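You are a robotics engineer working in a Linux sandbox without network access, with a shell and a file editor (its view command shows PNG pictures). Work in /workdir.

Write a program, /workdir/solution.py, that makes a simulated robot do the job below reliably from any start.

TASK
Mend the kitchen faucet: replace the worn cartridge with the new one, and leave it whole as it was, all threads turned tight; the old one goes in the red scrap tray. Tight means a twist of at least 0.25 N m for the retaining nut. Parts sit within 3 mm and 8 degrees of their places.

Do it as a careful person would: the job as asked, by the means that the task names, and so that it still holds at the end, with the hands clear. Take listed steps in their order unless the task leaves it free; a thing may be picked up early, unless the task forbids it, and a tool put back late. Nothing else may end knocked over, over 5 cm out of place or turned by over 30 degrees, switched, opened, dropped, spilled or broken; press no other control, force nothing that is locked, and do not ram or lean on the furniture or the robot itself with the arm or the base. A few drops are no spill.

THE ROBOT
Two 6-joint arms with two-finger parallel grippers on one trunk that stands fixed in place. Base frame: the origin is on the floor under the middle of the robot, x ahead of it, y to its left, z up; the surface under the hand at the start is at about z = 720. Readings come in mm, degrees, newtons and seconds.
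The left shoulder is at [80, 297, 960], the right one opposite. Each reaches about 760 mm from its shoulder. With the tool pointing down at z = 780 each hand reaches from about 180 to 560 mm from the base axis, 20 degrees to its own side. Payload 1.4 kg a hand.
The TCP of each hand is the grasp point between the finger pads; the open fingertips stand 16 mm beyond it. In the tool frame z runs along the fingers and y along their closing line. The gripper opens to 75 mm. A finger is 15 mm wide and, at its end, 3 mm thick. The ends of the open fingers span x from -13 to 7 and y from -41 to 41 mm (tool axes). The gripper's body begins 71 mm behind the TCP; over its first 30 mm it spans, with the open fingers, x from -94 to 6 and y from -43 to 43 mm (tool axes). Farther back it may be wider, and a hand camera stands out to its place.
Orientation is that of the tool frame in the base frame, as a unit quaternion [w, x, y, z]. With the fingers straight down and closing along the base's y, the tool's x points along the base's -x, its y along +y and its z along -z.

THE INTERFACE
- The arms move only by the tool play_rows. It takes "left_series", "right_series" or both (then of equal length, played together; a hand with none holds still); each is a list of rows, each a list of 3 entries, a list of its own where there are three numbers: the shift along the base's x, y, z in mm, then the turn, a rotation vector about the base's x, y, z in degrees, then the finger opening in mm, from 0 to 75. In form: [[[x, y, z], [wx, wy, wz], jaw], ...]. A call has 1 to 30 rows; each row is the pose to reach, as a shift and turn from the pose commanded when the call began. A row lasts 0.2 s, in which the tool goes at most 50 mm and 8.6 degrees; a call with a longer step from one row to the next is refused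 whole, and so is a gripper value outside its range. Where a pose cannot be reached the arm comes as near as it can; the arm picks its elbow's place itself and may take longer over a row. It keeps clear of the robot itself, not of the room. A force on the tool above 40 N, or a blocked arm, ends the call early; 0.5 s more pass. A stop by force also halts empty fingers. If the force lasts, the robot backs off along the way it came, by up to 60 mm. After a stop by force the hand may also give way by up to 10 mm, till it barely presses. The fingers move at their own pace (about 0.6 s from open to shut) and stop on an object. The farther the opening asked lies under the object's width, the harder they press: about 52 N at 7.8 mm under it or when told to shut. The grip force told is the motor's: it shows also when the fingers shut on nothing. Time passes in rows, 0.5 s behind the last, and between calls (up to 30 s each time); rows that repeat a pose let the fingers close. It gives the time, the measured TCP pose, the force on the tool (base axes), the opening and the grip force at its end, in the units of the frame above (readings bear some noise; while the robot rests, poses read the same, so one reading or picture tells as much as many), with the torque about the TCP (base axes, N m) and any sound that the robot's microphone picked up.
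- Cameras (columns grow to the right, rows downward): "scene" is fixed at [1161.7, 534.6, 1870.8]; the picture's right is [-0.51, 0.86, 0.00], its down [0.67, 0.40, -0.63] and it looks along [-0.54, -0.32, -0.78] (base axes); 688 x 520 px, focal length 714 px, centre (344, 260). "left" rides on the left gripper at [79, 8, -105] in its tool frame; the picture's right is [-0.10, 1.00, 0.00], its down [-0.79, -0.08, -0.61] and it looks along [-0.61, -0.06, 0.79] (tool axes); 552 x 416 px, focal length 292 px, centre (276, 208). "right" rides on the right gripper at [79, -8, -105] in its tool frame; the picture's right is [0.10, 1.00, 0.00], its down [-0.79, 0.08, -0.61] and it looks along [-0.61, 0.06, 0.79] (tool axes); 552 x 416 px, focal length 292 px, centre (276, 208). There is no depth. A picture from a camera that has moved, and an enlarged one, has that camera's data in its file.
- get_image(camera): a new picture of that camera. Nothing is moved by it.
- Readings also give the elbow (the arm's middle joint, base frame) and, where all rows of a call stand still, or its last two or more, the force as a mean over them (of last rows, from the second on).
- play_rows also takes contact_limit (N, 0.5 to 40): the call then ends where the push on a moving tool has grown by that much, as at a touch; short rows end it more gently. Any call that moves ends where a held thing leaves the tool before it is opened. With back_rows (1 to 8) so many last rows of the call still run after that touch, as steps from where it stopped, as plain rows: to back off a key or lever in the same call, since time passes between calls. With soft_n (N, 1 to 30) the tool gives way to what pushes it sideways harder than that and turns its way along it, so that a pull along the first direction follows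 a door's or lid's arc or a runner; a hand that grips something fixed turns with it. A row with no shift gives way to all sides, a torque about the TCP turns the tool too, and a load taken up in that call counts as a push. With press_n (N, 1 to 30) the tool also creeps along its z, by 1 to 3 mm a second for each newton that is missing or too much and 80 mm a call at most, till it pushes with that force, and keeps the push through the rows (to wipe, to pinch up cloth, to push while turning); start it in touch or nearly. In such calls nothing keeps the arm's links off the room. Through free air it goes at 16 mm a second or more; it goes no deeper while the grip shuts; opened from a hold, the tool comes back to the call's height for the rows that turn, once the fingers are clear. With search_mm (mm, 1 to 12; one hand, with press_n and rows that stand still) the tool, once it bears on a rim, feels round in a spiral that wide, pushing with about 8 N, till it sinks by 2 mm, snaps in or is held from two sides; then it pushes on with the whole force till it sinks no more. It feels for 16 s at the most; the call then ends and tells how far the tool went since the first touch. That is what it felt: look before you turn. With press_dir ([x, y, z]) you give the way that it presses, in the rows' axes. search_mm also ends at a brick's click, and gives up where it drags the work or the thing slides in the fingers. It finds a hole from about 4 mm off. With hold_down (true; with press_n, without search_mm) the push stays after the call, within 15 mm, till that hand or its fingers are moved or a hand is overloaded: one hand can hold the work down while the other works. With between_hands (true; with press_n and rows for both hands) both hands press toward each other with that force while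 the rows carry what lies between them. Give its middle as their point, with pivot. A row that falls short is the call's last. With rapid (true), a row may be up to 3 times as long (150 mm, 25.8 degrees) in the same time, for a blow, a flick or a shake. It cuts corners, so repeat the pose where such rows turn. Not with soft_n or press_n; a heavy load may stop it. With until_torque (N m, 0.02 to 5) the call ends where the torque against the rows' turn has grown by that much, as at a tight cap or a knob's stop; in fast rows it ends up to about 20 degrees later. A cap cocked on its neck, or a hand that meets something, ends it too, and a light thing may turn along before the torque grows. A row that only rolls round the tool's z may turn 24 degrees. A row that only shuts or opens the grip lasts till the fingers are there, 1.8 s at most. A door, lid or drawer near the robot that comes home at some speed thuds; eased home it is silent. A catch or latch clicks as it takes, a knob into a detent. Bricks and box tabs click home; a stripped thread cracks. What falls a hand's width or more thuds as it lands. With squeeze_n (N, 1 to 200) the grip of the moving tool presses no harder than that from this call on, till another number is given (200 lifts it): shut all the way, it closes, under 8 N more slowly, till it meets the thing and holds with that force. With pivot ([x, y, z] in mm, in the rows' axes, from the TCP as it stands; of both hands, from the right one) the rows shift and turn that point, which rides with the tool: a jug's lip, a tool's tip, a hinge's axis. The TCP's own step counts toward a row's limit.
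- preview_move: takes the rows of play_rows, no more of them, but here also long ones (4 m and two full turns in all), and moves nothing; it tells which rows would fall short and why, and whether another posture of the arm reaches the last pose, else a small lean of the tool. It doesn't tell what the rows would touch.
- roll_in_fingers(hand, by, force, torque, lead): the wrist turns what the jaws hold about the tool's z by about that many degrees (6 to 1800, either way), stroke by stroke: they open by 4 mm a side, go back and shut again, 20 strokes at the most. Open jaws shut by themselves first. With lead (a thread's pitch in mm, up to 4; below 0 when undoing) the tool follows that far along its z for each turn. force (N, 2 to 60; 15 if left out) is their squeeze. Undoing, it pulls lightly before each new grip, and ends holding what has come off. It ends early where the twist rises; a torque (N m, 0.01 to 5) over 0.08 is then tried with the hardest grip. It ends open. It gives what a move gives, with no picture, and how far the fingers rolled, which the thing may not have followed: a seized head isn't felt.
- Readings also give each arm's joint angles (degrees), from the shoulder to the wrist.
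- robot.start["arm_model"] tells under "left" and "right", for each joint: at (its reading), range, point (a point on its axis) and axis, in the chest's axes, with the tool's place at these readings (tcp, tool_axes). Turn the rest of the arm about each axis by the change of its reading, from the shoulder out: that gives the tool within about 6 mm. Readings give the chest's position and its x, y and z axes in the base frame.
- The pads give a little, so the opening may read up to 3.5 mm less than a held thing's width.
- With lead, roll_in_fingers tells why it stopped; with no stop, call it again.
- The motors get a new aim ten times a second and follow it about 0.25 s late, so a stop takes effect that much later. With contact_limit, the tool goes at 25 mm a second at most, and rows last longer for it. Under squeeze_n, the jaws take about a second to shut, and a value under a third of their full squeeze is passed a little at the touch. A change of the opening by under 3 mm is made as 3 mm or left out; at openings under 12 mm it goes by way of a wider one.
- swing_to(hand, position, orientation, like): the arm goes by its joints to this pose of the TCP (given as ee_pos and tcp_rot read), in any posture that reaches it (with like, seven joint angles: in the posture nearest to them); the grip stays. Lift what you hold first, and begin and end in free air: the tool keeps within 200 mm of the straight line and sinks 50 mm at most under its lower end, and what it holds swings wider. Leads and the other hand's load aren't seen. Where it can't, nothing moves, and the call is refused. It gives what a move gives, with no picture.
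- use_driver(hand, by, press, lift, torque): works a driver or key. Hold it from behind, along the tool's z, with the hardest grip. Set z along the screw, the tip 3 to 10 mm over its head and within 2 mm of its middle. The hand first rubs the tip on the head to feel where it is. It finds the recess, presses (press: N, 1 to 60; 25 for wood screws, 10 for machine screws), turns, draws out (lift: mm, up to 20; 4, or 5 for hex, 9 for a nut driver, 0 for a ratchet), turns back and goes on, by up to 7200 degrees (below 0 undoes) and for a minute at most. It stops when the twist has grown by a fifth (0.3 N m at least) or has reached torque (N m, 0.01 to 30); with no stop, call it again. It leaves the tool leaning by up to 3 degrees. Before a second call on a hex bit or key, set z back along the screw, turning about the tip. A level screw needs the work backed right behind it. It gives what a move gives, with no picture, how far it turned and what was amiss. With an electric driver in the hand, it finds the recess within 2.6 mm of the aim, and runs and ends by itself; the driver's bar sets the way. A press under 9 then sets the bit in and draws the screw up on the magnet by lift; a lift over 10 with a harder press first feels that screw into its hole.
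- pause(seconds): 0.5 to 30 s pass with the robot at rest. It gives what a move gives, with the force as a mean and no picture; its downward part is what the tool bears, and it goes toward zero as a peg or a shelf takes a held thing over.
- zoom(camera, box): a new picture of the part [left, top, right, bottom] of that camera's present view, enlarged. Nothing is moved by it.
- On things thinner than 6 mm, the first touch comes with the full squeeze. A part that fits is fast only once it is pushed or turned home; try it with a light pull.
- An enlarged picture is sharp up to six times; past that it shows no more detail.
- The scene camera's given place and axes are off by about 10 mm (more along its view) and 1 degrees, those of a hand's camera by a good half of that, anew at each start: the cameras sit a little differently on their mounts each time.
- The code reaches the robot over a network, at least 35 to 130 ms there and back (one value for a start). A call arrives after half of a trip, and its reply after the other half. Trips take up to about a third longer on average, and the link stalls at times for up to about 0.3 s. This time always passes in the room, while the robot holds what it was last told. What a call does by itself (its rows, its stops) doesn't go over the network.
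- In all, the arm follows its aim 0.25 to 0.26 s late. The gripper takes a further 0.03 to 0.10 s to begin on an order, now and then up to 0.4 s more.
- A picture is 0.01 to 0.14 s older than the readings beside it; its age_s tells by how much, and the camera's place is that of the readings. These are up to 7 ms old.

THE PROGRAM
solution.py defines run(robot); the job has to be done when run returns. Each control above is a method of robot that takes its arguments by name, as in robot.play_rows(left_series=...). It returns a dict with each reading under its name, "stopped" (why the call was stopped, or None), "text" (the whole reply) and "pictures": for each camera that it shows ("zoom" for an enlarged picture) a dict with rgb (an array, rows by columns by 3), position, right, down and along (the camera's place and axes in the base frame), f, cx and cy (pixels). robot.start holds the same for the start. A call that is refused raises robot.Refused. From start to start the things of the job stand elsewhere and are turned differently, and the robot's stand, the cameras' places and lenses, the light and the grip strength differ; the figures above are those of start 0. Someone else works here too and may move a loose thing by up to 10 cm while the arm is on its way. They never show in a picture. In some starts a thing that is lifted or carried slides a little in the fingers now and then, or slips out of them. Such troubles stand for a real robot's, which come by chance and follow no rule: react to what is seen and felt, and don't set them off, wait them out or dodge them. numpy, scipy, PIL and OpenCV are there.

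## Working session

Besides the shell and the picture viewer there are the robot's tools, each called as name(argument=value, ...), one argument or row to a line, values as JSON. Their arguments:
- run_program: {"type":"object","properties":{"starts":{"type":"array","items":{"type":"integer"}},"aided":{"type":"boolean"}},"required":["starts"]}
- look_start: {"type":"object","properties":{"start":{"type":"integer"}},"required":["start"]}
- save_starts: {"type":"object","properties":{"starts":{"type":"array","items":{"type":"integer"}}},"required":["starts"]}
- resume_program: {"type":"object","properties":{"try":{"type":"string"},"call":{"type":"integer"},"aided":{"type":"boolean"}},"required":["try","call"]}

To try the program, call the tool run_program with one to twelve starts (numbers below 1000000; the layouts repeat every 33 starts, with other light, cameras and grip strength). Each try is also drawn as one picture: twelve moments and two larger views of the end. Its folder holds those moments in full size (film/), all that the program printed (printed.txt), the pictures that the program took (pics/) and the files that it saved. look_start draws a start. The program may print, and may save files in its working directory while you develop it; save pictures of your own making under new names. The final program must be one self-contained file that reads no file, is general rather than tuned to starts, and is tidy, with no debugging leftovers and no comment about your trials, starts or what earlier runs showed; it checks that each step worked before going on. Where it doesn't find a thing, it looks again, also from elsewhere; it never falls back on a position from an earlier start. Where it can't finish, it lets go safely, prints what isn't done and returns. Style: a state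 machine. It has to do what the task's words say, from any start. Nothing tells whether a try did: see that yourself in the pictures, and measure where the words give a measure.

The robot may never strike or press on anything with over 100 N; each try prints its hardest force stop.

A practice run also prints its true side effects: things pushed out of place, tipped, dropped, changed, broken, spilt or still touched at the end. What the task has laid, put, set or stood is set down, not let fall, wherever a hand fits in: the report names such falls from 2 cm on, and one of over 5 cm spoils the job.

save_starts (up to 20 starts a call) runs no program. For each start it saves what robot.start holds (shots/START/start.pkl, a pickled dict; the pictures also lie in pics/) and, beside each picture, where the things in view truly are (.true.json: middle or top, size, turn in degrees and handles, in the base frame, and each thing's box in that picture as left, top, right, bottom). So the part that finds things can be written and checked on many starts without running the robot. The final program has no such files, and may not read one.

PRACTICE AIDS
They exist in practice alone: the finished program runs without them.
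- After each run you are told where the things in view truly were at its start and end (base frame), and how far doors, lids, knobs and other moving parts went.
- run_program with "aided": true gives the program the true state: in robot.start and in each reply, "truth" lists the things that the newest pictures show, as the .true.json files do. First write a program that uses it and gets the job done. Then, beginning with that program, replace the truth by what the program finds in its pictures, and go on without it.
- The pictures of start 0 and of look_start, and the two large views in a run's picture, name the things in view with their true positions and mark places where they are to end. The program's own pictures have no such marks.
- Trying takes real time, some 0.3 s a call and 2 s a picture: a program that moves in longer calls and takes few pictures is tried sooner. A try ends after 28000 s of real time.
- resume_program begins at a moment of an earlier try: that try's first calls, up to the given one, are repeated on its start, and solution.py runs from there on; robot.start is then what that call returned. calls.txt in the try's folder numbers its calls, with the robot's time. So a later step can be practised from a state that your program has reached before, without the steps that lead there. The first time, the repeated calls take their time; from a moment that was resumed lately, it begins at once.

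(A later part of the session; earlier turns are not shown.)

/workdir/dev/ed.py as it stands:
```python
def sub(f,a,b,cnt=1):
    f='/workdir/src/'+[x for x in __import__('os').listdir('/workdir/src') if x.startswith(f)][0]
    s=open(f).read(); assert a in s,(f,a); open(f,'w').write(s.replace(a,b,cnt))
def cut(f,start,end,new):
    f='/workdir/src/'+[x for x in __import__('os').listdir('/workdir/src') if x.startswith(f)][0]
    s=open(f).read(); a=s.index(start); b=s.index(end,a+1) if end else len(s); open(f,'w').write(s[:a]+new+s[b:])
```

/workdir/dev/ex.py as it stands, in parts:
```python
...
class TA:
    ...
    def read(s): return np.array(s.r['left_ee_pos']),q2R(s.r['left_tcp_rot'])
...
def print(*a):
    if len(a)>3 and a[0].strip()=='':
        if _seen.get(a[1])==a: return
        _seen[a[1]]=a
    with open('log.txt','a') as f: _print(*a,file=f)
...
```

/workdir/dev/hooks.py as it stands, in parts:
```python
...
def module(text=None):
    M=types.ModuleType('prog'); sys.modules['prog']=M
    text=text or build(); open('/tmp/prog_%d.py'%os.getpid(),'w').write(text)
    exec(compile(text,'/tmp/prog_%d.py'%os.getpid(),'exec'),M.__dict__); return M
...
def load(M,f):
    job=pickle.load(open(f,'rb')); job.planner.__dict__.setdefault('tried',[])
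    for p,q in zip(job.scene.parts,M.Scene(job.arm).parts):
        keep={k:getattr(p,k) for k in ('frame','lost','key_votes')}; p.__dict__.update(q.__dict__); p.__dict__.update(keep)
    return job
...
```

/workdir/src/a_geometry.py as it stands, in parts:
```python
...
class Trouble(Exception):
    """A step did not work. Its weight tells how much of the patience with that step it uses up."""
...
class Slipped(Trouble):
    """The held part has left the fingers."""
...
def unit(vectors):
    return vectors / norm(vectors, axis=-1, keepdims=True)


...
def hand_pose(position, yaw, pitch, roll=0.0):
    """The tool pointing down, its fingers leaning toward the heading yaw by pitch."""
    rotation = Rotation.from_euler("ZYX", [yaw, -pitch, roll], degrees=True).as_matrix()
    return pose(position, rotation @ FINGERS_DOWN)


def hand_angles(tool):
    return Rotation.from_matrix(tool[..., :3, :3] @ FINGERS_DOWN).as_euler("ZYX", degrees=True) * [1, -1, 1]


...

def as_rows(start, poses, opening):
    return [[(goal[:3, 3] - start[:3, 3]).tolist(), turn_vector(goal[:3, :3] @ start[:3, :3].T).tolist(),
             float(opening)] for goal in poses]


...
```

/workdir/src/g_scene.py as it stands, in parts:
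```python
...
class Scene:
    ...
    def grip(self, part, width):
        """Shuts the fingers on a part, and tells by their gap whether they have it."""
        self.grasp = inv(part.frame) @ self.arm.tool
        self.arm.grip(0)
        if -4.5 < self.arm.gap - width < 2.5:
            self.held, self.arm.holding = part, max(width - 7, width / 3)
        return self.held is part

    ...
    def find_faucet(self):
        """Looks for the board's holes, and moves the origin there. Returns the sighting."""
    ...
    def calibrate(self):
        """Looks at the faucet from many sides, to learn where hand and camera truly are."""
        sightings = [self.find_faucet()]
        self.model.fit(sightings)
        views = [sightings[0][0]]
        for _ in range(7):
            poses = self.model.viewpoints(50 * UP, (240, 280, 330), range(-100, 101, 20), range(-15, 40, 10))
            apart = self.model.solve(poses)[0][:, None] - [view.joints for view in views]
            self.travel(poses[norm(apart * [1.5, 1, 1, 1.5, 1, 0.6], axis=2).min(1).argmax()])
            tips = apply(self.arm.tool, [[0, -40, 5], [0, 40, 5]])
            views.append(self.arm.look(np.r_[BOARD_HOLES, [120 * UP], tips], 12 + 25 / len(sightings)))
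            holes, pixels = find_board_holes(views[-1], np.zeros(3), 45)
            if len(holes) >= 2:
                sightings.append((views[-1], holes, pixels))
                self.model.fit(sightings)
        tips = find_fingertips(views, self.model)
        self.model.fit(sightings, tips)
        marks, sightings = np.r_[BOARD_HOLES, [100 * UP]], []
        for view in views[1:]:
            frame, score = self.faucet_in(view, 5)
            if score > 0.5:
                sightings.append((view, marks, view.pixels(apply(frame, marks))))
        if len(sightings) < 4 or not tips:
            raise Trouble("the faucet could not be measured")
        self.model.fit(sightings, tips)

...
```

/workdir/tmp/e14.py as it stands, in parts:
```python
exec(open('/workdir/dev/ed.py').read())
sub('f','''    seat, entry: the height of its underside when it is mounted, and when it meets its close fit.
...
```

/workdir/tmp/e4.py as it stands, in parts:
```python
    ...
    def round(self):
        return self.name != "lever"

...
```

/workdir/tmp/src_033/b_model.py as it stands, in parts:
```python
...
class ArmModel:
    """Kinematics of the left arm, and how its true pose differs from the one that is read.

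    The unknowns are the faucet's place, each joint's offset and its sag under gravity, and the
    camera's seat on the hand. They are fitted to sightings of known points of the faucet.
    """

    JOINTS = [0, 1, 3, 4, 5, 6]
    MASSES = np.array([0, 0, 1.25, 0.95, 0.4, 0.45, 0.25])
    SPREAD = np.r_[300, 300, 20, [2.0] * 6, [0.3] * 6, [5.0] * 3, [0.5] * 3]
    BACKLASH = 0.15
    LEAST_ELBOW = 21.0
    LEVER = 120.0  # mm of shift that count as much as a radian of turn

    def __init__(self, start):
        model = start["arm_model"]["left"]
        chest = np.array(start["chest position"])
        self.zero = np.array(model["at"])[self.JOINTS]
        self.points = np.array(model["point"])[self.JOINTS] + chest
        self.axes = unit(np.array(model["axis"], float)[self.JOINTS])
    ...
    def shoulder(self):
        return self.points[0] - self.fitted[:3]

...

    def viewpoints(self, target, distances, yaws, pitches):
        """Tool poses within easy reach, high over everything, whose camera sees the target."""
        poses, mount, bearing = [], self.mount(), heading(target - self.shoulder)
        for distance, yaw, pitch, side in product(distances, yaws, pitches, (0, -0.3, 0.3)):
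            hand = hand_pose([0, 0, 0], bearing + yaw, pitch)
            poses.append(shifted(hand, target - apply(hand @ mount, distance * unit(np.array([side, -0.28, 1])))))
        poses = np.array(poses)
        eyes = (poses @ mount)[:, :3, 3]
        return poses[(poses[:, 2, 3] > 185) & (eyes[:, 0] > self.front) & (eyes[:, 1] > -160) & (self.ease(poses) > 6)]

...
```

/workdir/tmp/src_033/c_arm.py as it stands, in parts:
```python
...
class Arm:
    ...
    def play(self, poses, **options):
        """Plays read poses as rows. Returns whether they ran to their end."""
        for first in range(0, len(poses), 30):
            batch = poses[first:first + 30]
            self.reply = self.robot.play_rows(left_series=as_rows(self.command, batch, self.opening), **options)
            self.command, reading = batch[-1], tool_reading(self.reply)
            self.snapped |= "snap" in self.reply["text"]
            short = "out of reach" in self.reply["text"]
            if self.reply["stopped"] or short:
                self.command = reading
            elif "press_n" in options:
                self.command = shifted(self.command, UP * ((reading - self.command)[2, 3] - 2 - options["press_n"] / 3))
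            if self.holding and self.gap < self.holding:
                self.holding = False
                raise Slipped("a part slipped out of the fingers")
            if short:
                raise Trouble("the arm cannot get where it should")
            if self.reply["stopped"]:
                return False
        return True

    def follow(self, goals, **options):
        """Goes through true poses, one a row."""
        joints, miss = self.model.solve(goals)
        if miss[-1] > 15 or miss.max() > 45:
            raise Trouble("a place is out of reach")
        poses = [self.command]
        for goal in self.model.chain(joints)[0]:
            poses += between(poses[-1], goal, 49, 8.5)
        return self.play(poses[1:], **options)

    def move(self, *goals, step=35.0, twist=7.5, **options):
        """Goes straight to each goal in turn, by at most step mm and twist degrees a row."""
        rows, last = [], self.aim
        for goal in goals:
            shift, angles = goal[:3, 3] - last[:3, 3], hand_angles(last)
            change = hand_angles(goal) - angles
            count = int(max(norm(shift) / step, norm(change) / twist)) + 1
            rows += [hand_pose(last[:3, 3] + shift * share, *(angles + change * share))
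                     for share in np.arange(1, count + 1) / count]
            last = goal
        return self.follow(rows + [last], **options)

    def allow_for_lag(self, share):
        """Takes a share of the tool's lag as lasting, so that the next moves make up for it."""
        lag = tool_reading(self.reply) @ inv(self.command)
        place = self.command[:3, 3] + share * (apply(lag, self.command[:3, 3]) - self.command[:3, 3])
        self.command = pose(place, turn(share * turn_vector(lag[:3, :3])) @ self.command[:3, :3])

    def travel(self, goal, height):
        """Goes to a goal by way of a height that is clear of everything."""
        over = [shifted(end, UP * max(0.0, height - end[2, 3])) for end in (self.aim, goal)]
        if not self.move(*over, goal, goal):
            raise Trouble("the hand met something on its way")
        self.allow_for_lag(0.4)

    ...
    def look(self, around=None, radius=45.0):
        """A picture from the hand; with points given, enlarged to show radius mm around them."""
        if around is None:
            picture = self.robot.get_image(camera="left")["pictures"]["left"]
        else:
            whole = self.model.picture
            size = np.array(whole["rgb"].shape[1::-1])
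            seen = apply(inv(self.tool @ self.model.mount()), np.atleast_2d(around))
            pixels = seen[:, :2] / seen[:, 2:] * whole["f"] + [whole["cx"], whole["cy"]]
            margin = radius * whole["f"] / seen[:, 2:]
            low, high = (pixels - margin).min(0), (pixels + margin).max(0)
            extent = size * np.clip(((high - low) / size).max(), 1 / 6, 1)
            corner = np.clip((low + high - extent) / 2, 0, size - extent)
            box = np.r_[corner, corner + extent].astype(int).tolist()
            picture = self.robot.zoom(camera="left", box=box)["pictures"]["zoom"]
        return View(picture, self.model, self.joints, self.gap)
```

```bash
cd /workdir && cat src/i_job.py; cat dev/hooks.py; cat dev/ed.py; cat tmp/p5.py
```

```text
# ---------------------------------------------------------------- the job

class State(Enum):
    (PARK_RIGHT_ARM, CALIBRATE, SURVEY, NEXT_STEP, TAKE, UNSCREW, LIFT, PUT_ASIDE, SCRAP, MOUNT, PUSH_HOME,
     SNAP_ON, SCREW_ON, TIGHTEN, RELEASE, CHECK, RECOVER, FINISH, GIVE_UP, END) = range(20)


class Job:
    """The state machine. Each state has a method of its name, which returns the next state."""

    TRIES = 9
    TIGHT = 0.45
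    TASKS = {State.PUT_ASIDE: "take the {} off", State.SCRAP: "put the {} in the scrap tray",
             State.MOUNT: "mount the {}"}

    def __init__(self, robot):
        self.robot, self.mishaps = robot, (Trouble, ValueError, robot.Refused)
        self.arm = Arm(robot)
        self.scene = scene = Scene(self.arm)
        self.planner = Planner(scene)
        covers = scene.parts[:5]
        self.steps = ([(part, State.PUT_ASIDE) for part in covers] + [(scene.worn, State.SCRAP)]
                      + [(part, State.MOUNT) for part in [scene.new] + covers[::-1]])
        self.state, self.part, self.purpose, self.goal = State.PARK_RIGHT_ARM, None, None, None
        self.failed, self.troubles = None, []
        self.take_anew = self.fast = False

    def run(self):
        while self.state is not State.END:
            self.advance()

    def advance(self):
        try:
            self.state = getattr(self, self.state.name.lower())()
        except self.mishaps as trouble:
            self.troubles.append(trouble)
            if self.scene.held:
                self.scene.held.frame = self.scene.held_frame
                if isinstance(trouble, Slipped):
                    self.scene.held.lost, self.scene.held = True, None
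            if self.state is not State.RECOVER:
                self.failed = self.state
            spent = sum(getattr(trouble, "weight", 1) for trouble in self.troubles)
            self.state = State.RECOVER if spent <= self.TRIES else State.GIVE_UP

    # ---- getting ready

    def park_right_arm(self):
        """Takes the right hand up, over the leaflet and to the side."""
        here = tool_reading(self.arm.reply, "right")
        raised = hand_pose([*here[:2, 3], 1055], 0, 25)
        poses = between(here, raised, 20, 7) + [raised] + between(raised, hand_pose([240, -400, 1055], -35, 25), 35, 7)
        rows = as_rows(here, poses, WIDE_OPEN)
        self.arm.reply = self.robot.play_rows(right_series=rows)
        if self.arm.reply["right_ee_pos"][1] > -330:
            raise Trouble("the right arm does not get out of the way")
        return State.CALIBRATE

    def calibrate(self):
        self.scene.calibrate()
        return State.SURVEY

    def survey(self):
        self.scene.survey()
        return State.NEXT_STEP

    def next_step(self):
        self.troubles, self.planner.tried = [], []
        if not self.steps:
            return State.FINISH
        self.part, self.purpose = self.steps[0]
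        if self.purpose is State.SCRAP:
            self.scene.overlook(self.scene.tray.frame[:3, 3])
            self.scene.find(self.scene.tray, by_colour=True)
        return State.TAKE

    # ---- picking up

    def take(self):
        arm, scene, part = self.arm, self.scene, self.part
        self.fast, self.take_anew = False, part.fallen
        if len(self.planner.tried) > self.TRIES:
            raise Trouble(f"the {part.name} does not stay where it belongs")
        goal = {State.MOUNT: part.seat, State.SCRAP: scene.tray.frame}.get(self.purpose)
        grasp, width, opening = self.planner.grasp(part, goal)
        arm.opening, tool = opening, part.frame @ grasp
        scene.travel(stand_off(tool))
        for near in (False, True):
            before = part.frame
            if not scene.see(part, 0.38 if near else 0.48):
                raise Trouble(f"the {part.name} is not where it was")
            change = turn_vector(part.frame[:3, :3] @ before[:3, :3].T)
            if part.fallen:
                shift = apply(part.frame, part.middle * UP) - apply(before, part.middle * UP)
                tool = part.turned(shifted(before, shift), change * UP) @ grasp
            elif norm(change) < 20:
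                tool = part.frame @ grasp
            else:
                arm.move(stand_off(tool))
                return State.TAKE
            if not near and not arm.move(stand_off(tool), tool @ pose(-3 * UP), step=10, contact_limit=12):
                raise Trouble(f"the fingers met something on their way to the {part.name}")
            grasp = inv(part.frame) @ tool
        for rise in (0, 1.5, 3):
            arm.settle(shifted(tool, rise * UP), 1.2, tries=4)
            if scene.grip(part, width):
                return State.UNSCREW if part is scene.nut and part.on_faucet else State.LIFT
            if arm.gap < width:
                break
            arm.grip(opening)
        raise Trouble(f"the fingers have not got the {part.name}")

    def unscrew(self):
        arm = self.arm
        sweep = self.planner.sweep(self.part)
        for _ in range(60 // (len(sweep) - 1)):
            self.regrip(sweep[0])
            arm.move(*sweep[1:], twist=7.9)
            level = arm.tool[2, 3]
            arm.nudge(7 * UP, step=2)
            if arm.tool[2, 3] > level + 3.2:
                return State.LIFT
        raise Trouble("the nut does not come off")

    def regrip(self, tool):
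        """Lets go of the nut, goes round it to a new pose and takes it again."""
        arm, scene, nut = self.arm, self.scene, self.part
        scene.let_go()
        arm.move(tool)
        arm.settle(tool, 2.0, tries=2)
        nut.frame = upright(nut.seat[:3, 3] + 3 * UP, hand_angles(arm.tool)[0])
        if not scene.grip(nut, nut.width):
            raise Trouble("the fingers have not got the nut")

    def lift(self):
        arm, scene, part = self.arm, self.scene, self.part
        rise = (part.clear if part.on_faucet else 30) - part.lowest(arm.aim @ inv(scene.grasp))
        if rise > 0 and not arm.nudge(rise * UP, step=4 if part.on_faucet else 8):
            raise Trouble(f"the {part.name} does not come off")
        scene.see_held()
        return State.PUT_ASIDE if self.take_anew else self.purpose

    # ---- putting down

    def set_down(self, goal):
        arm, scene = self.arm, self.scene
        scene.see_held()
        arm.move(shifted(goal, 12 * UP) @ scene.grasp, step=8, contact_limit=12)
        arm.press([goal @ scene.grasp] * 12, 2)
        if (arm.tool - goal @ scene.grasp)[2, 3] > 10:
            raise Trouble(f"something is under the {scene.held.name}")
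        return State.RELEASE

    def put_aside(self):
        _, goal = self.planner.parking(self.part, self.scene.grasp, self.arm.gap)
        if goal is None:
            raise Trouble(f"there is no place to put the {self.part.name}")
        self.scene.travel(shifted(goal, 45 * UP) @ self.scene.grasp)
        self.scene.check_free(goal)
        return self.set_down(goal)

    def scrap(self):
        scene, tray = self.scene, self.scene.tray
        goal = self.planner.turned(pose([*tray.frame[:2, 3], TRAY_FLOOR]))
        if goal is None:
            return State.PUT_ASIDE
        scene.travel(shifted(goal, 55 * UP) @ scene.grasp)
        if not scene.see(tray):
            scene.find(tray, by_colour=True)
            raise Trouble("the scrap tray is not where it was")
        goal[:2, 3] = tray.frame[:2, 3]
        self.arm.move(shifted(goal, 50 * UP) @ scene.grasp)
        self.fast = True
        return self.set_down(goal)

    # ---- mounting

    def mount(self):
        """Starts the part in its close fit: aslant, so that it finds the middle by itself."""
        arm, scene, part = self.arm, self.scene, self.part
        self.goal, arm.snapped = self.planner.turned(part.seat), False
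        if self.goal is None:
            return State.PUT_ASIDE
        scene.travel(self.tool_at(part.clear))
        if not scene.see_held():
            raise Trouble(f"the {part.name} cannot be made out in the fingers")
        arm.settle(self.tool_at(part.clear - 3), 1.5)
        way = along(hand_angles(arm.tool)[0]) * (-1 if part is scene.new else 1)
        bias = np.zeros(3)
        for _ in range(5):
            arm.move(self.tool_at(part.entry + 5, -2.5 * way, 6), step=5, contact_limit=8)
            scene.see_held()
            arm.settle(self.tool_at(part.entry + 5, -2.5 * way, 6), 1.5, tries=2)
            slides = np.interp(range(30), [5, 12, 20, 23], [-2.5, 2.5, 2.5, 0])
            slants = np.interp(range(30), [12, 20], [6, 0])
            arm.press([self.tool_at(part.entry, slide * way + bias * min(row / 10, 1), slant)
                       for row, (slide, slant) in enumerate(zip(slides, slants))], 3)
            scene.see_held()
            if part.frame[2, 3] < part.entry - 2.5:
                return State.PUSH_HOME
            bias = np.clip(bias - 0.8 * part.frame[:3, 3], -5, 5) * [1, 1, 0]
            arm.move(self.tool_at(part.entry + 9))
        raise Trouble(f"the {part.name} does not go on")

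    def tool_at(self, height, aside=0.0, slant=0.0, twist=0.0):
        """The tool's pose when the held part is so high over the faucet, and so far off."""
        lean = turn(slant * along(hand_angles(self.goal @ self.scene.grasp)[0] - 90))
        return pose(aside + height * UP, lean @ turn(twist * UP) @ self.goal[:3, :3]) @ self.scene.grasp

    def push_home(self):
        """Works the part down with a wiggle, wider and firmer each time."""
        arm, scene, part = self.arm, self.scene, self.part
        home = part.seat[2, 3] + (6 if part is scene.nut else 0)
        for force, twist in ((3, 4), (3, 8), (4, 12), (6, 6), (9, 6), (12, 4), (None, None)):
            if part.frame[2, 3] < home + 1.6:
                self.fast = part not in (scene.nut, scene.dome)
                return {scene.nut: State.SCREW_ON, scene.dome: State.SNAP_ON}.get(part, State.RELEASE)
            if force:
                sizes = np.interp(range(30), [2, 8, 20, 25], [0, 1, 1, 0])
                twists = (twist if part is scene.new else 4) * np.sin(np.arange(30) / 3)
                arm.press([self.tool_at(part.frame[2, 3], 1.8 * size * along(40.0 * row), 0, size * twists[row])
                           for row, size in enumerate(sizes)], force)
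                scene.see_held()
        part.key_votes[0] -= 0.5
        raise Trouble(f"the {part.name} does not go home")

    def snap_on(self):
        for force in (8, 14, 20, 26, 30):
            if not self.arm.snapped:
                self.arm.press([self.tool_at(self.part.seat[2, 3])] * 12, force)
        if not self.arm.snapped:
            raise Trouble("the dome does not snap home")
        self.fast = True
        return State.RELEASE

    def screw_on(self):
        sweep = self.planner.sweep(self.part)[::-1]
        for _ in range(60 // (len(sweep) - 1)):
            self.regrip(sweep[0])
            if not self.arm.move(*shifted(sweep[1:], -2.5 * UP), twist=4.4, until_torque=0.25):
                return State.TIGHTEN
        raise Trouble("the nut does not come down")

    def tighten(self):
        """Twists the nut in small steps, till the hand at rest bears well over the twist that is asked."""
        arm = self.arm
        self.part.frame = self.scene.held_frame
        self.regrip(self.planner.sweep(self.part)[-1])
        slack, start = np.clip(arm.twist, 0, 0.1), arm.aim
        for angle in np.arange(2, 30, 2):
            arm.follow([pose(rotation=turn(-angle * UP)) @ start] * 5)
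            if arm.twist - slack > self.TIGHT:
                self.fast = True
                return State.RELEASE
        raise Trouble("the nut is not yet tight")

    # ---- ending a step

    def release(self):
        scene, part = self.scene, self.part
        scene.let_go()
        if not part.on_faucet:
            top = part.frame[:3, :3] @ part.rests[0][0]
            part.frame, part.lost = part.turned(part.frame, np.degrees(np.cross(top, UP))), top[2] < 0.99
        scene.back_off()
        return State.CHECK

    def check(self):
        """Looks where the part is, and whether that ends the step."""
        scene, part = self.scene, self.part
        scene.find(part)
        if self.purpose is State.MOUNT:
            done = self.fast and part.seated
        elif self.purpose is State.SCRAP:
            done = (self.fast or self.troubles[2:]) and scene.in_tray(apply(part.frame, part.middle), -15)
        else:
            done = not part.fallen and part.lowest(part.frame) < 10 and not scene.in_tray(part.frame[:3, 3])
        if not done:
            return State.TAKE
        self.steps.pop(0)
        return State.NEXT_STEP

    def recover(self):
        """Chooses where to take the work up again after a trouble."""
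        if self.failed in (State.PARK_RIGHT_ARM, State.CALIBRATE, State.SURVEY, State.NEXT_STEP, State.FINISH):
            return self.failed
        if not self.scene.held:
            self.arm.grip(max(self.arm.opening, opening_for(self.part.width)))
            self.scene.back_off()
            return State.CHECK
        if self.failed is State.TIGHTEN:
            return State.SCREW_ON
        if self.failed in (State.UNSCREW, State.SCREW_ON, State.RELEASE):
            return State.RELEASE
        self.take_anew |= self.failed in (State.MOUNT, State.PUSH_HOME, State.SNAP_ON)
        return State.LIFT

    # ---- ending the job

    def finish(self):
        self.scene.overlook(60 * UP)
        print("The faucet is mended, and the worn cartridge is in the scrap tray.")
        return State.END

    def lower(self):
        self.arm.nudge(-UP * max(self.part.lowest(self.scene.held_frame), 0), step=5, contact_limit=6)

    def give_up(self):
        """Sets down what is held, takes the hand away and tells what is left."""
        arm, scene = self.arm, self.scene
        for attempt in (self.put_aside, self.put_aside, self.put_aside, self.lower):
            with suppress(*self.mishaps):
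                if scene.held:
                    if not scene.held.on_faucet or scene.held_frame[2, 3] > scene.held.clear - 5:
                        attempt()
                    scene.let_go()
        with suppress(*self.mishaps):
            arm.grip(opening_for(arm.gap))
            scene.back_off()
            arm.nudge(UP * max(230 - arm.tool[2, 3], 0))
        print(f"Stopped, because {self.troubles[-1]}. Not done:")
        for part, purpose in self.steps:
            print("-", self.TASKS[purpose].format(part.name))
        return State.END


def run(robot):
    Job(robot).run()
"""Dev wrapper: builds the program from src/, logs calls, keeps views, allows resuming."""
import json,sys,os,glob,pickle,types,time,traceback
import numpy as np, cv2
np.set_printoptions(precision=2, suppress=True, linewidth=220)
def build(): return ''.join(open(f).read() for f in sorted(glob.glob('/workdir/src/*.py')))
def module(text=None):
    M=types.ModuleType('prog'); sys.modules['prog']=M
    text=text or build(); open('/tmp/prog_%d.py'%os.getpid(),'w').write(text)
    exec(compile(text,'/tmp/prog_%d.py'%os.getpid(),'exec'),M.__dict__); return M
def log(*a):
    with open('log.txt','a') as f: print(*a,file=f)
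class Proxy:
    def __init__(s,robot): s.r=robot; s.start=robot.start; s.Refused=robot.Refused; s.n=0; s.seen={}; s.truth={}
    def __getattr__(s,name):
        f=getattr(s.r,name)
        def call(**kw):
            r=f(**kw); s.n+=1; s.kw=kw
            for t in r.get('truth') or []: s.truth[t['name']]=t
            return r
        return call
def callers():
    L=[f.name for f in traceback.extract_stack() if 'prog_' in f.filename or f.filename.endswith('solution.py')]
    return '/'.join([n for n in L if n not in('run','play','follow','move','nudge','<module>','<lambda>','<listcomp>','match','bring','travel')][-2:])
def hook(M):
    play=M.Arm.play
    def p(s,poses,**o):
        try: return play(s,poses,**o)
        finally:
            r=s.reply; T=s.tool; e=M.tool_reading(r)[:3,3]-poses[-1][:3,3]
            extra=[l[:60]+(l[60:] if "reach" in l else "") for l in r['text'].split('\n') if not l.startswith(('left_','right_','chest','t:','left joints'))]
            log('#%d %.0fs'%(s.robot.n,r['t']),callers(),'p',T[:3,3].round(1),M.hand_angles(T).round(1),'e',e.round(1),'F',r['left_ft_force'],'Mz',r['left_moment'][2],'gap',r['left_finger_gap'],*extra)
    M.Arm.play=p
    look=M.Arm.look; M.VIEWS=[]
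    def l(s,*a,**k):
        v=look(s,*a,**k); v.n=s.robot.n
        M.VIEWS.append(dict(n=v.n,focal=v.focal,centre=v.centre,joints=v.joints,gap=v.gap,reading=v.reading,tool=v.tool,camera=v.camera,who=callers(),truth=dict(s.robot.truth)))
        pickle.dump(M.VIEWS,open('views.pkl','wb')); return v
    M.Arm.look=l
    M.FITS=[]; tr=M.track
    def t(view,shape,frame,spread,others=(),*a,**k):
        t0=time.time(); fr,sc=tr(view,shape,frame,spread,others,*a,**k)
        P=M.visible_edges(view,shape,fr,others)[0]; M.FITS.append((view.n,view.pixels(P),sc,isinstance(shape,M.Group)))
        pickle.dump(M.FITS,open('fits.pkl','wb'))
        log('    fit@%d'%view.n,callers(),'group' if isinstance(shape,M.Group) else '',fr[:3,3].round(2),M.Rotation.from_matrix(fr[:3,:3]).as_euler('ZYX',degrees=True).round(1),'score %.2f n %d'%(sc,len(P)))
        return fr,sc
    M.track=t
def views(M,run,start='*'):
    d=glob.glob('/workdir/runs/%03d_start%s'%(run,start))[0]; V=pickle.load(open(d+'/views.pkl','rb'))
    fs=sorted([f for f in glob.glob(d+'/pics/*.png') if '/000_' not in f and ('left' in f or 'zoom' in f) and json.load(open(f[:-4]+'.json')).get('position',[0,0,1500])[2]<1300],key=lambda f:int(os.path.basename(f).split('_')[0]))[-len(V):]
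    js=sorted(glob.glob(d+'/job_*.pkl')); gains=getattr(pickle.load(open(js[0],'rb')).arm.model,'gains',1) if js else 1
    class Lazy(M.View):
        def __init__(o): pass
        def __getattr__(o,k):
            if k not in('rgb','smooth','fields'): raise AttributeError(k)
            o.rgb=(cv2.imread(o.file)[:,:,::-1]*gains).astype('f4'); o.smooth=cv2.GaussianBlur(o.rgb,(0,0),.7); o.fields={}; return getattr(o,k)
        def free(o):
            for k in('rgb','smooth','fields'): o.__dict__.pop(k,None)
    out=[]
    for v,f in zip(V,fs):
        o=Lazy(); o.__dict__.update(v); o.file=f; out.append(o)
    return out
def jobs(M,run,start):
    """(call, file) of each saved state."""
    return [(int(os.path.basename(f)[4:8]),f) for f in sorted(glob.glob('/workdir/runs/%03d_start%s/job_*.pkl'%(run,start)))]
def load(M,f):
    job=pickle.load(open(f,'rb')); job.planner.__dict__.setdefault('tried',[])
    for p,q in zip(job.scene.parts,M.Scene(job.arm).parts):
        keep={k:getattr(p,k) for k in ('frame','lost','key_votes')}; p.__dict__.update(q.__dict__); p.__dict__.update(keep)
    return job
def job_at(M,run,start,n): return load(M,[f for k,f in jobs(M,run,start) if k<n][-1])

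def old_views(M,run,gap=75):
    out=[]; mount=M.pose(np.array([79.5,7.75,-104.55])+[9.54,-3.15,-4.09],M.turn([.616,.476,.085])@M.turn([-28.45,-31.33,91.76]))
    for d in pickle.load(open(glob.glob('/workdir/runs/%03d*/data.pkl'%run)[0],'rb')):
        o=M.View.__new__(M.View); c=d['c']; o.rgb=c['rgb'].astype('f4'); o.smooth=cv2.GaussianBlur(o.rgb,(0,0),.7); o.fields={}
        o.focal=c['f']; o.centre=np.array([c['cx'],c['cy']]); o.gap=gap
        o.camera=M.pose(d['pose'][0]-[480,120,720],d['pose'][1]); o.tool=o.camera@np.linalg.inv(mount); out.append(o)
    return out
def overlay(M,v,items,text='',k=2,im=None):
    if im is None: im=cv2.resize(v.rgb[:,:,::-1].clip(0,255).astype(np.uint8),None,fx=k,fy=k,interpolation=cv2.INTER_CUBIC)
    for i,(sh,fr,oth) in enumerate(items):
        P,_=M.visible_edges(v,sh,fr,oth)
        for u in v.pixels(P): cv2.circle(im,(int(u[0]*k*8-4),int(u[1]*k*8-4)),6*k,[(0,255,0),(255,0,255),(255,255,0)][i%3],-1,cv2.LINE_AA,3)
    cv2.putText(im,text,(5,16*k),0,.5*k,(0,255,255),k)
    return im
sys.path.insert(0,'/workdir/dev'); from mont import mont
def drive(M,robot,resume=None,stop=None,patch=None,strict=False,each=None):
    """Runs the job state by state; keeps a pickle at each state's start. resume=(try, call)."""
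    robot=Proxy(robot)
    if resume:
        job=pickle.load(open(sorted(glob.glob('/workdir/runs/%s/job_%04d_*.pkl'%resume))[-1],'rb')); robot.n=resume[1]
        job.robot=job.arm.robot=robot
        job.planner.__dict__.setdefault('tried',[])
        fresh=M.Scene(job.arm).parts
        for p,q in zip(job.scene.parts,fresh):
            keep={k:getattr(p,k) for k in ('frame','lost','key_votes')}; seat=p.seat; p.__dict__.update(q.__dict__); p.__dict__.update(keep)
    else: job=M.Job(robot)
    if patch: patch(job)
    k=0
    while job.state is not M.State.END:
        job.robot=job.arm.robot=job.mishaps=None; k+=1
        pickle.dump(job,open('job_%04d_%03d.pkl'%(robot.n,k),'wb')); job.robot=job.arm.robot=robot
        job.mishaps=(M.Trouble,ValueError,robot.Refused)
        if each: each(job)
        log('== %d %s %s  [cpu %.0f]'%(robot.n,job.state.name,job.part.name if job.part else '',time.process_time()))
        if stop and stop(job): break
        n=len(job.troubles); job.advance()
        if len(job.troubles)>n:
            log('!! TROUBLE',repr(job.troubles[-1]))
            if not isinstance(job.troubles[-1],M.Trouble): log(''.join(traceback.format_exception(job.troubles[-1])))
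            msg=(job.part.name if job.part else '',str(job.troubles[-1]))
            if msg!=getattr(robot.__dict__.get('last'),'v',None): print('TROUBLE at',robot.n,*msg)
            robot.last=types.SimpleNamespace(v=msg)
            if strict: break
    return job

def dropper(M,names,seed=0):
    """Practice only: lets each named part go once in mid-air, and skips steps that then fail."""
    done=set(); rng=np.random.default_rng(seed); mark={}
    def each(job):
        S,a,p=job.scene,job.arm,job.part; job.mishaps=(M.Trouble,ValueError,job.robot.Refused)
        if job.state is M.State.NEXT_STEP and p and p.name in mark: print('  RECOVERED',p.name,'calls',mark.pop(p.name),job.robot.n)
        if job.state is M.State.GIVE_UP and p.name in mark:
            print('  FAILED',p.name,'calls',mark.pop(p.name),job.robot.n,job.troubles[-1])
            if S.held:
                with M.suppress(M.Trouble): job.lower()
                S.let_go()
            job.steps=[s for s in job.steps if s[0] is not p]; job.state=M.State.NEXT_STEP
            if p.on_faucet: job.steps=[]
        if job.state in (M.State.PUT_ASIDE,M.State.SCRAP,M.State.MOUNT) and p.name in names and p.name not in done:
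            done.add(p.name); rng=np.random.default_rng(int(abs(a.model.fitted[0])*1000)+len(done)+seed)
            with M.suppress(M.Trouble):
                if p.on_faucet: end=job.planner.parking(p,S.grasp,a.gap)[1][:3,3] if p is not S.worn else S.tray.frame[:3,3]
                else: end=S.held_frame[:3,3]
                at=end*rng.uniform(.45,1)*[1,1,0]; y,pi,r=M.hand_angles(a.aim)
                T=M.hand_pose([0,0,0],M.heading(at-a.model.shoulder)+rng.uniform(-30,30),rng.uniform(5,45),rng.uniform(-25,25))
                T=M.shifted(T,at+[0,0,0]); T=M.shifted(T,M.UP*(rng.uniform(70,150)-p.lowest(T@M.inv(S.grasp))))
                S.travel(T)
            p.frame=S.held_frame; a.grip(75); p.lost=True; S.held=None; job.failed=job.state; job.state=M.State.RECOVER; mark[p.name]=job.robot.n
            log('!! DROP',p.name,p.frame[:3,3].round())
    return each

def file_view(M,model,f,gap):
    """A view from a saved picture of a try without log."""
    d=json.load(open(f[:-4]+'.json')); d['rgb']=cv2.imread(f)[:,:,::-1]
    reading=M.camera_reading(d)@np.linalg.inv(model.read_mount)
    keep=model.fitted,model.local; model.fitted,model.local=np.zeros(21),np.eye(4)
    joints=model.solve([reading])[0][0]; model.fitted,model.local=keep
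    v=M.View(d,model,joints,gap); v.n=int(os.path.basename(f).split('_')[0]); return v
def sub(f,a,b,cnt=1):
    f='/workdir/src/'+[x for x in __import__('os').listdir('/workdir/src') if x.startswith(f)][0]
    s=open(f).read(); assert a in s,(f,a); open(f,'w').write(s.replace(a,b,cnt))
def cut(f,start,end,new):
    f='/workdir/src/'+[x for x in __import__('os').listdir('/workdir/src') if x.startswith(f)][0]
    s=open(f).read(); a=s.index(start); b=s.index(end,a+1) if end else len(s); open(f,'w').write(s[:a]+new+s[b:])
exec(open('/workdir/dev/hooks.py').read())
M=module()
j=job_at(M,37,23,402); S=j.scene; m=S.model; print(j.state,S.held.name)
tr=M.track
def t(view,shape,frame,spread,others=(),*a,**k):
    fr,sc=tr(view,shape,frame,spread,others,*a,**k)
    if not isinstance(shape,M.Group):
        rel=np.linalg.inv(view.tool)@fr
        print('   fit',(rel[:3,3]).round(1),'axis',rel[:3,2].round(2),'swing %.0f'%np.degrees(np.arctan2(-rel[0,2],-rel[2,2])),'score %.2f'%sc,len(M.visible_edges(view,shape,fr,others)[0]))
    return fr,sc
M.track=t
ims=[]
for n in (473,475,476,477,480,483,486,490):
    v=file_view(M,m,'/workdir/runs/036_start23/pics/%d_zoom.png'%n,55.1)
    def look_at(part):
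        if n in(475,476,477):
            f,sc=S.faucet_in(v,4,part); print('  faucet',sc,f[:3,3])
            if sc>.35: m.local=np.linalg.inv(f); v.place(m)
        return v
    S.look_at=look_at
    try: r=S.see_held()
    except M.Trouble as e: r=e
    print(n,r,M.hand_angles(v.tool))
    ims.append(overlay(M,v,[(S.held.shape,S.held.frame,())],str(n)))
mont(ims,'/workdir/tmp/m.png',4,480)
```

```bash
cd /workdir && grep -h -B2 -A3 "Slipped" runs/*/log.txt | cut -c1-260 | head -80; ls runs | tail -20; sed -n 225,240p runs/036_start28/calls.txt | cut -c1-220
```

```text
== 36 PUT_ASIDE lever  [cpu 23]
#37 81s advance/put_aside p [-145.4   40.9  145. ] [-48.8  39.7 -13.1] e [ 0.7 -0.6 75.8] F [0.1, -0.5, 0.1] Mz -0.02 gap 0.0 heard: thud stopped in row 8 (left hand): the held thing left the tool; 
!! TROUBLE Slipped('a part slipped out of the fingers')
== 37 RECOVER lever  [cpu 24]
#38 83s recover/grip p [-145.7   40.5  145.1] [-49.   39.6 -13.1] e [-0.3 -0.4  0.1] F [0.1, 0.1, 0.1] Mz 0.01 gap 55.9
== 38 LOCATE lever  [cpu 24]
--
== 252 MOUNT new cartridge  [cpu 61]
#253 466s advance/mount p [-190.1   65.2  199.2] [-1.4 19.8  0.1] e [-187.8   66.9   42.2] F [0.1, 0.3, -0.4] Mz -0.06 gap 0.0 stopped in row 4 (left hand): the held thing left the tool; 
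!! TROUBLE Slipped('a part slipped out of the fingers')
== 253 RECOVER new cartridge  [cpu 61]
#254 468s grip/rest p [-190.1   65.3  199. ] [-1.4 19.8  0.1] e [ 0.   0.1 -0.2] F [0.3, -0.2, -0.6] Mz -0.02 gap 44.1
== 254 CHECK new cartridge  [cpu 61]
--
== 212 LIFT new cartridge  [cpu 50]
#213 393s advance/lift p [ 191.8 -175.7  104.5] [-21.7  69.8  -1.5] e [-0.1  0.1  0. ] F [3.2, -1.5, -1.7] Mz -0.01 gap 0.0 stopped in row 5 (left hand): the held thing left the tool; 
!! TROUBLE Slipped('a part slipped out of the fingers')
== 213 RECOVER new cartridge  [cpu 50]
#214 395s grip/rest p [ 191.9 -175.2  103.9] [-21.9  69.7  -1.3] e [ 0.1  0.5 -0.7] F [0.8, -1.0, 0.2] Mz 0.02 gap 43.7
#215 396s recover/back_off p [ 163.4 -162.7  136.2] [-21.9  69.1  -1.4] e [-0.9  0.9 -4.4] F [1.7, -1.6, -1.1] Mz 0.01 gap 43.7
036_start20
036_start21
036_start22
036_start23
036_start24
036_start25
036_start26
036_start27
036_start28
036_start29
036_start30
036_start31
037_start23
037_start24
037_start27
037_start28
038_start23
038_start24
038_start27
039_start24
225 423.6 s play_rows
226 423.8 s zoom
227 426.2 s play_rows
228 428.0 s play_rows
229 430.2 s play_rows
230 430.3 s get_image
231 432.6 s play_rows
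232 432.6 s get_image
233 432.8 s zoom
234 437.9 s zoom
235 442.7 s play_rows
236 442.7 s zoom
237 447.3 s play_rows
238 447.3 s zoom
239 451.9 s play_rows
240 452.0 s zoom
```

```bash
cd /workdir && cat tmp/p6.py; python tmp/p6.py 2>&1 | tail -60
```

```text
exec(open('/workdir/dev/hooks.py').read())
M=module()
for d in sorted(glob.glob('/workdir/runs/0[23][0-9]_start*')):
    fs=sorted(glob.glob(d+'/job_*.pkl'))
    if not fs or int(d.split('/')[-1][:3])<27: continue
    last=None
    for f in fs:
        try: j=pickle.load(open(f,'rb'))
        except Exception as e: break
        S=j.scene
        cur=(S.held.name,S.grasp.copy(),j.state.name) if S.held else None
        if last and cur and last[0]==cur[0] and last[2] not in('UNSCREW','SCREW_ON','TIGHTEN'):
            a,b=(M.apply(g,M.PAD) for g in (last[1],cur[1])); t=M.tilt_of(last[1]@np.linalg.inv(cur[1]))
            if M.norm(a-b)>4 or t>8: print(d[-12:],os.path.basename(f),cur[0],last[2],'pad',a.round(1),b.round(1),'tilt %.0f'%t,'gap',j.arm.gap)
        if last and not cur and j.state.name=='RECOVER': print(d[-12:],os.path.basename(f),last[0],last[2],'LOST gap',j.arm.gap,j.troubles[-1:])
        last=cur
/027_start11 job_0187_026.pkl nut LIFT pad [ 0.5  1.  12.3] [-0.8  0.1  7.1] tilt 1 gap 48.6
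/027_start11 job_0213_034.pkl nylon ring RELEASE LOST gap 58.6 [Trouble('the arm cannot get where it should')]
/027_start13 job_0179_026.pkl nut LIFT pad [ 0.4  0.3 12.2] [-1.8  0.   6.7] tilt 0 gap 48.3
s/027_start3 job_0083_019.pkl limit ring LIFT pad [-0.6  0.1  7.1] [-0.6 -3.2 10.2] tilt 2 gap 35.8
s/027_start3 job_0300_064.pkl nut LIFT pad [ 0.8 -0.5 12.1] [-0.7  0.1 22.9] tilt 0 gap 48.2
s/027_start4 job_0162_026.pkl nut LIFT pad [ 0.1  1.6 12.1] [-2.7 -0.1  8.5] tilt 1 gap 48.3
s/027_start6 job_0162_026.pkl nut LIFT pad [-0.3  0.2 11.9] [-3.5  0.   9.1] tilt 1 gap 48.4
s/031_start0 job_0163_026.pkl nut LIFT pad [-0.6  1.2 12. ] [-3.1  0.   8.5] tilt 1 gap 48.3
/031_start11 job_0253_051.pkl new cartridge MOUNT LOST gap 0.0 [Slipped('a part slipped out of the fingers')]
/031_start13 job_0180_026.pkl nut LIFT pad [-0.2  0.2 12.8] [-1.2  0.1  8.9] tilt 0 gap 48.3
/031_start14 job_0176_026.pkl nut LIFT pad [ 0.5  0.  12.5] [-2.3  0.1  9.2] tilt 1 gap 48.3
/031_start18 job_0066_013.pkl dome LIFT pad [ 0.4 -0.6 22.8] [ 0.8  1.7 19.3] tilt 1 gap 54.9
s/031_start3 job_0170_026.pkl nut LIFT pad [-0.4  0.3 13.5] [-2.4  0.1  8.7] tilt 0 gap 48.4
/031_start34 job_0162_026.pkl nut LIFT pad [-0.2  1.2 13. ] [-2.6  0.1  8.6] tilt 1 gap 48.2
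/031_start41 job_0180_026.pkl nut LIFT pad [ 0.4 -0.7 11.4] [0.4 0.2 7.3] tilt 1 gap 48.3
/031_start42 job_0164_026.pkl nut LIFT pad [-0.1  1.  12.2] [-2.9  0.1  7.8] tilt 1 gap 48.3
s/031_start6 job_0165_026.pkl nut LIFT pad [ 0.2  0.8 12.8] [-0.6  0.1  7.1] tilt 1 gap 48.3
/031_start72 job_0328_066.pkl nut LIFT pad [-0.1 -0.9 11.6] [-2.4  0.2  7.6] tilt 1 gap 48.2
s/032_start7 job_0496_041.pkl nut LIFT pad [ 0.4  1.1 13.2] [1.2 0.2 8.9] tilt 1 gap 48.4
/033_start11 job_0301_064.pkl nylon ring PUT_ASIDE pad [1.1 0.2 8.4] [-0.1  0.4 13.1] tilt 26 gap 37.4
/033_start35 job_0161_026.pkl nut LIFT pad [-0.8  0.9 11.6] [-0.2  0.2  7.5] tilt 1 gap 48.0
/033_start43 job_0164_026.pkl nut LIFT pad [-0.7  0.  11.4] [-3.2 -0.1  7.5] tilt 1 gap 48.5
/033_start50 job_0159_026.pkl nut LIFT pad [-0.9  0.7 13.3] [-3.1  0.   9.6] tilt 1 gap 48.4
/033_start74 job_0344_063.pkl nut RELEASE LOST gap 69.3 [Trouble('the arm cannot get where it should')]
/037_start23 job_0213_044.pkl new cartridge LIFT LOST gap 0.0 [Slipped('a part slipped out of the fingers')]
/037_start23 job_0231_048.pkl new cartridge LIFT pad [ 0.3  1.1 71. ] [-4.5  2.6 66.2] tilt 2 gap 14.8
/037_start27 job_0185_026.pkl nut LIFT pad [-0.1  0.5 12.5] [-2.8 -0.   9. ] tilt 1 gap 48.5
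```

```bash
cd /workdir && cp -r src tmp/src_036 && cat > tmp/e1.py <<'X'
exec(open('/workdir/dev/ed.py').read())
sub('b',"LEAST_ELBOW = 21.0","LEAST_ELBOW = 26.0")
sub('b',"SPREAD = np.r_[300, 300, 20,","SPREAD = np.r_[300, 300, 10,")
sub('b','''    def viewpoints(self''','''    def drawn_in(self, goals):
        """The poses, each moved toward the shoulder at its own height, as far as it takes to keep the elbow bent."""
        pulls = np.arange(0.0, 121, 12)
        options = np.repeat(goals[:, None], len(pulls), 1)
        options[..., :2, 3] += pulls[:, None] * unit(self.shoulder[:2] - options[..., :2, 3])
        ease = self.ease(options.reshape(-1, 4, 4)).reshape(len(goals), -1)
        return options[np.arange(len(goals)), (np.minimum(ease, 6) - pulls / 40).argmax(1)]

    def viewpoints(self''')
sub('a','''def as_rows(''','''def way_through(corners, step, twist):
    """Hand poses on the straight way from each corner to the next, at most so many mm and degrees apart."""
    poses = []
    for start, end in zip(corners, corners[1:]):
        shift, angles = (end - start)[:3, 3], hand_angles(start)
        change = hand_angles(end) - angles
        count = int(max(norm(shift) / step, norm(change) / twist)) + 1
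        poses += [hand_pose(start[:3, 3] + shift * share, *(angles + change * share))
                  for share in np.arange(1, count + 1) / count]
    return np.array(poses)


def as_rows(''')
cut('c','''        rows, last = [], self.aim''','''    def allow_for_lag''','''        return self.follow([*way_through([self.aim, *goals], step, twist), goals[-1]], **options)

''')
cut('c','''        if not self.move(*over, goal, goal):''','''            raise Trouble("the hand met something on its way")''','''        way = way_through([self.aim, *over, goal], 35, 7.5)
        high = way[:, 2, 3] > height - 1
        way[high] = self.model.drawn_in(way[high])
        if not self.follow([*way, goal, goal]):
''')
sub('c','''            if self.holding and self.gap < self.holding:
                self.holding = False
                raise Slipped("a part slipped out of the fingers")
''','''            self.check_hold()
''')
sub('c','''    def follow(self''','''    def check_hold(self):
        if self.holding and self.gap < 3:
            self.holding = False
            raise Slipped("a part slipped out of the fingers")

    def follow(self''')
sub('c','''        """A picture from the hand; with points given, enlarged to show radius mm around them."""
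''','''        """A picture from the hand at rest; with points given, enlarged to show radius mm around them."""
        self.reply = self.robot.pause(seconds=0.5)
        self.check_hold()
''')
sub('g',"self.held, self.arm.holding = part, max(width - 7, width / 3)","self.held, self.arm.holding = part, True")
sub('g','''        sightings = [self.find_faucet()]
''','''        self.model.fitted = self.model.guess.copy()
        sightings = [self.find_faucet()]
''')
X
python tmp/e1.py; grep -n "fitted\[2\]\|fitted" src/g_scene.py | head; python - <<'X'
exec(open('/workdir/dev/hooks.py').read())
M=module()
zs=[]
for d in sorted(glob.glob('/workdir/runs/03[1-7]_start*')):
    fs=sorted(glob.glob(d+'/job_*.pkl'))
    if len(fs)<5: continue
    j=pickle.load(open(fs[4],'rb')); zs.append(j.arm.model.fitted[2])
print(np.round(zs,1),np.std(zs))
X
```

```text
95:            self.arm.travel(hand_pose([x - self.model.fitted[0], y - self.model.fitted[1], 250], yaw, pitch), 250)
99:                self.model.fitted[:2] += (view.on_plane(pixels, BOARD_TOP) - holes).mean(0)[:2]
100:                self.model.guess[:2] = self.model.fitted[:2]
106:        self.model.fitted = self.model.guess.copy()
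[712.7 714.9 715.  724.4 714.2 717.2 717.1 720.6 712.  722.6 727.9 724.7 715.4 724.6 714.  719.7 718.2 714.7 715.2 717.2 714.7 723.2 717.  717.5 719.5 717.9 724.3 717.6 717.5 715.8 714.3 724.3 718. ] 4.029521602957985
```

```bash
cd /workdir && python tmp/p5.py 2>&1 | tail -60
```

```text
State.MOUNT dome
   fit [ 5.  -0.  31.5] axis [-0.27  0.01 -0.96] swing 15 score 0.12 209
   fit [ 1.4  0.1 25.2] axis [-0.35  0.02 -0.94] swing 21 score 0.22 206
   fit [ 1.4  0.1 25.2] axis [-0.35  0.02 -0.93] swing 21 score 0.23 206
   fit [17.9  4.6  3.8] axis [-0.99  0.01  0.14] swing 98 score 0.35 118
   fit [18.   4.6  3.8] axis [-0.99  0.01  0.14] swing 98 score 0.35 118
473 False [-0.39 15.75  0.12]
  faucet 0.3806874024637264 [ 0.98 -5.61  0.27]
   fit [ 5.9  0.2 32. ] axis [-0.28  0.01 -0.96] swing 16 score 0.24 210
   fit [21.8 -0.7 30.8] axis [-0.71  0.   -0.71] swing 45 score 0.32 186
   fit [21.9 -0.7 31. ] axis [-0.71  0.   -0.71] swing 45 score 0.32 179
   fit [ 8.1 -0.2 20.3] axis [-0.74  0.01 -0.68] swing 47 score 0.51 73
   fit [ 7.9 -0.3 20.6] axis [-0.73  0.02 -0.68] swing 47 score 0.50 73
475 False [-20.45  12.6    3.28]
  faucet 0.3719557678001102 [ 1.   -5.56  0.38]
   fit [ 6.   0.5 32. ] axis [-0.29  0.01 -0.96] swing 17 score 0.26 209
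   fit [21.8 -0.6 31.1] axis [-0.7  -0.   -0.71] swing 45 score 0.32 179
   fit [22.  -0.6 30.9] axis [-0.71 -0.   -0.7 ] swing 45 score 0.33 179
   fit [ 9.3 -2.6 18.6] axis [-0.76  0.01 -0.65] swing 49 score 0.50 87
   fit [ 9.3 -2.7 18.7] axis [-0.76  0.01 -0.65] swing 49 score 0.51 87
476 the dome has swung round in the fingers [-20.46  12.53   3.29]
  faucet 0.2131835209130088 [ 0.04 -4.86  1.39]
   fit [ 8.9 -2.6 18.9] axis [-0.75  0.02 -0.66] swing 49 score 0.49 88
   fit [ 7.2 -2.6 18.8] axis [-0.71  0.01 -0.7 ] swing 45 score 0.48 88
   fit [ 7.2 -2.6 18.9] axis [-0.71  0.01 -0.7 ] swing 45 score 0.50 88
   fit [ 7.5 -1.6  7.1] axis [-0.99  0.01  0.11] swing 97 score 0.44 107
   fit [ 7.1 -1.1  7.4] axis [-0.99  0.02  0.1 ] swing 96 score 0.45 109
477 True [-20.71  12.86   3.21]
   fit [ 8.1 -2.7 18.7] axis [-0.74  0.01 -0.67] swing 48 score 0.42 88
   fit [ 9.5  1.2 19.4] axis [-0.65 -0.   -0.76] swing 40 score 0.60 179
   fit [10.1  1.7 18.2] axis [-0.68 -0.01 -0.74] swing 42 score 0.64 176
480 True [-0.39 44.46 -1.16]
   fit [ 8.1  4.1 17.4] axis [-0.67 -0.02 -0.75] swing 42 score 0.68 175
483 True [ 0.94 41.53 -1.53]
   fit [ 6.   3.8 16.7] axis [-0.66 -0.02 -0.75] swing 41 score 0.29 174
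   fit [ 9.9  3.3 18.3] axis [-0.79 -0.02 -0.61] swing 52 score 0.34 86
   fit [ 9.7  3.2 18.3] axis [-0.79 -0.02 -0.61] swing 52 score 0.34 87
   fit [2.3 3.2 5.1] axis [-0.99 -0.02  0.17] swing 100 score 0.32 106
   fit [2.4 3.1 5. ] axis [-0.99 -0.02  0.17] swing 100 score 0.31 107
486 False [-18.39  42.43  -2.12]
   fit [ 6.2  3.6 16.8] axis [-0.66 -0.01 -0.75] swing 41 score 0.47 174
   fit [ 9.5  3.4 18.9] axis [-0.79 -0.03 -0.62] swing 52 score 0.49 86
   fit [ 9.3  3.3 19.1] axis [-0.79 -0.03 -0.62] swing 52 score 0.48 87
   fit [ 6.9  2.2 10.6] axis [-1.   -0.01 -0.09] swing 85 score 0.36 124
   fit [ 7.   2.9 10.9] axis [-0.99 -0.01 -0.1 ] swing 84 score 0.41 122
490 True [-38.82  42.41  -1.94]
```

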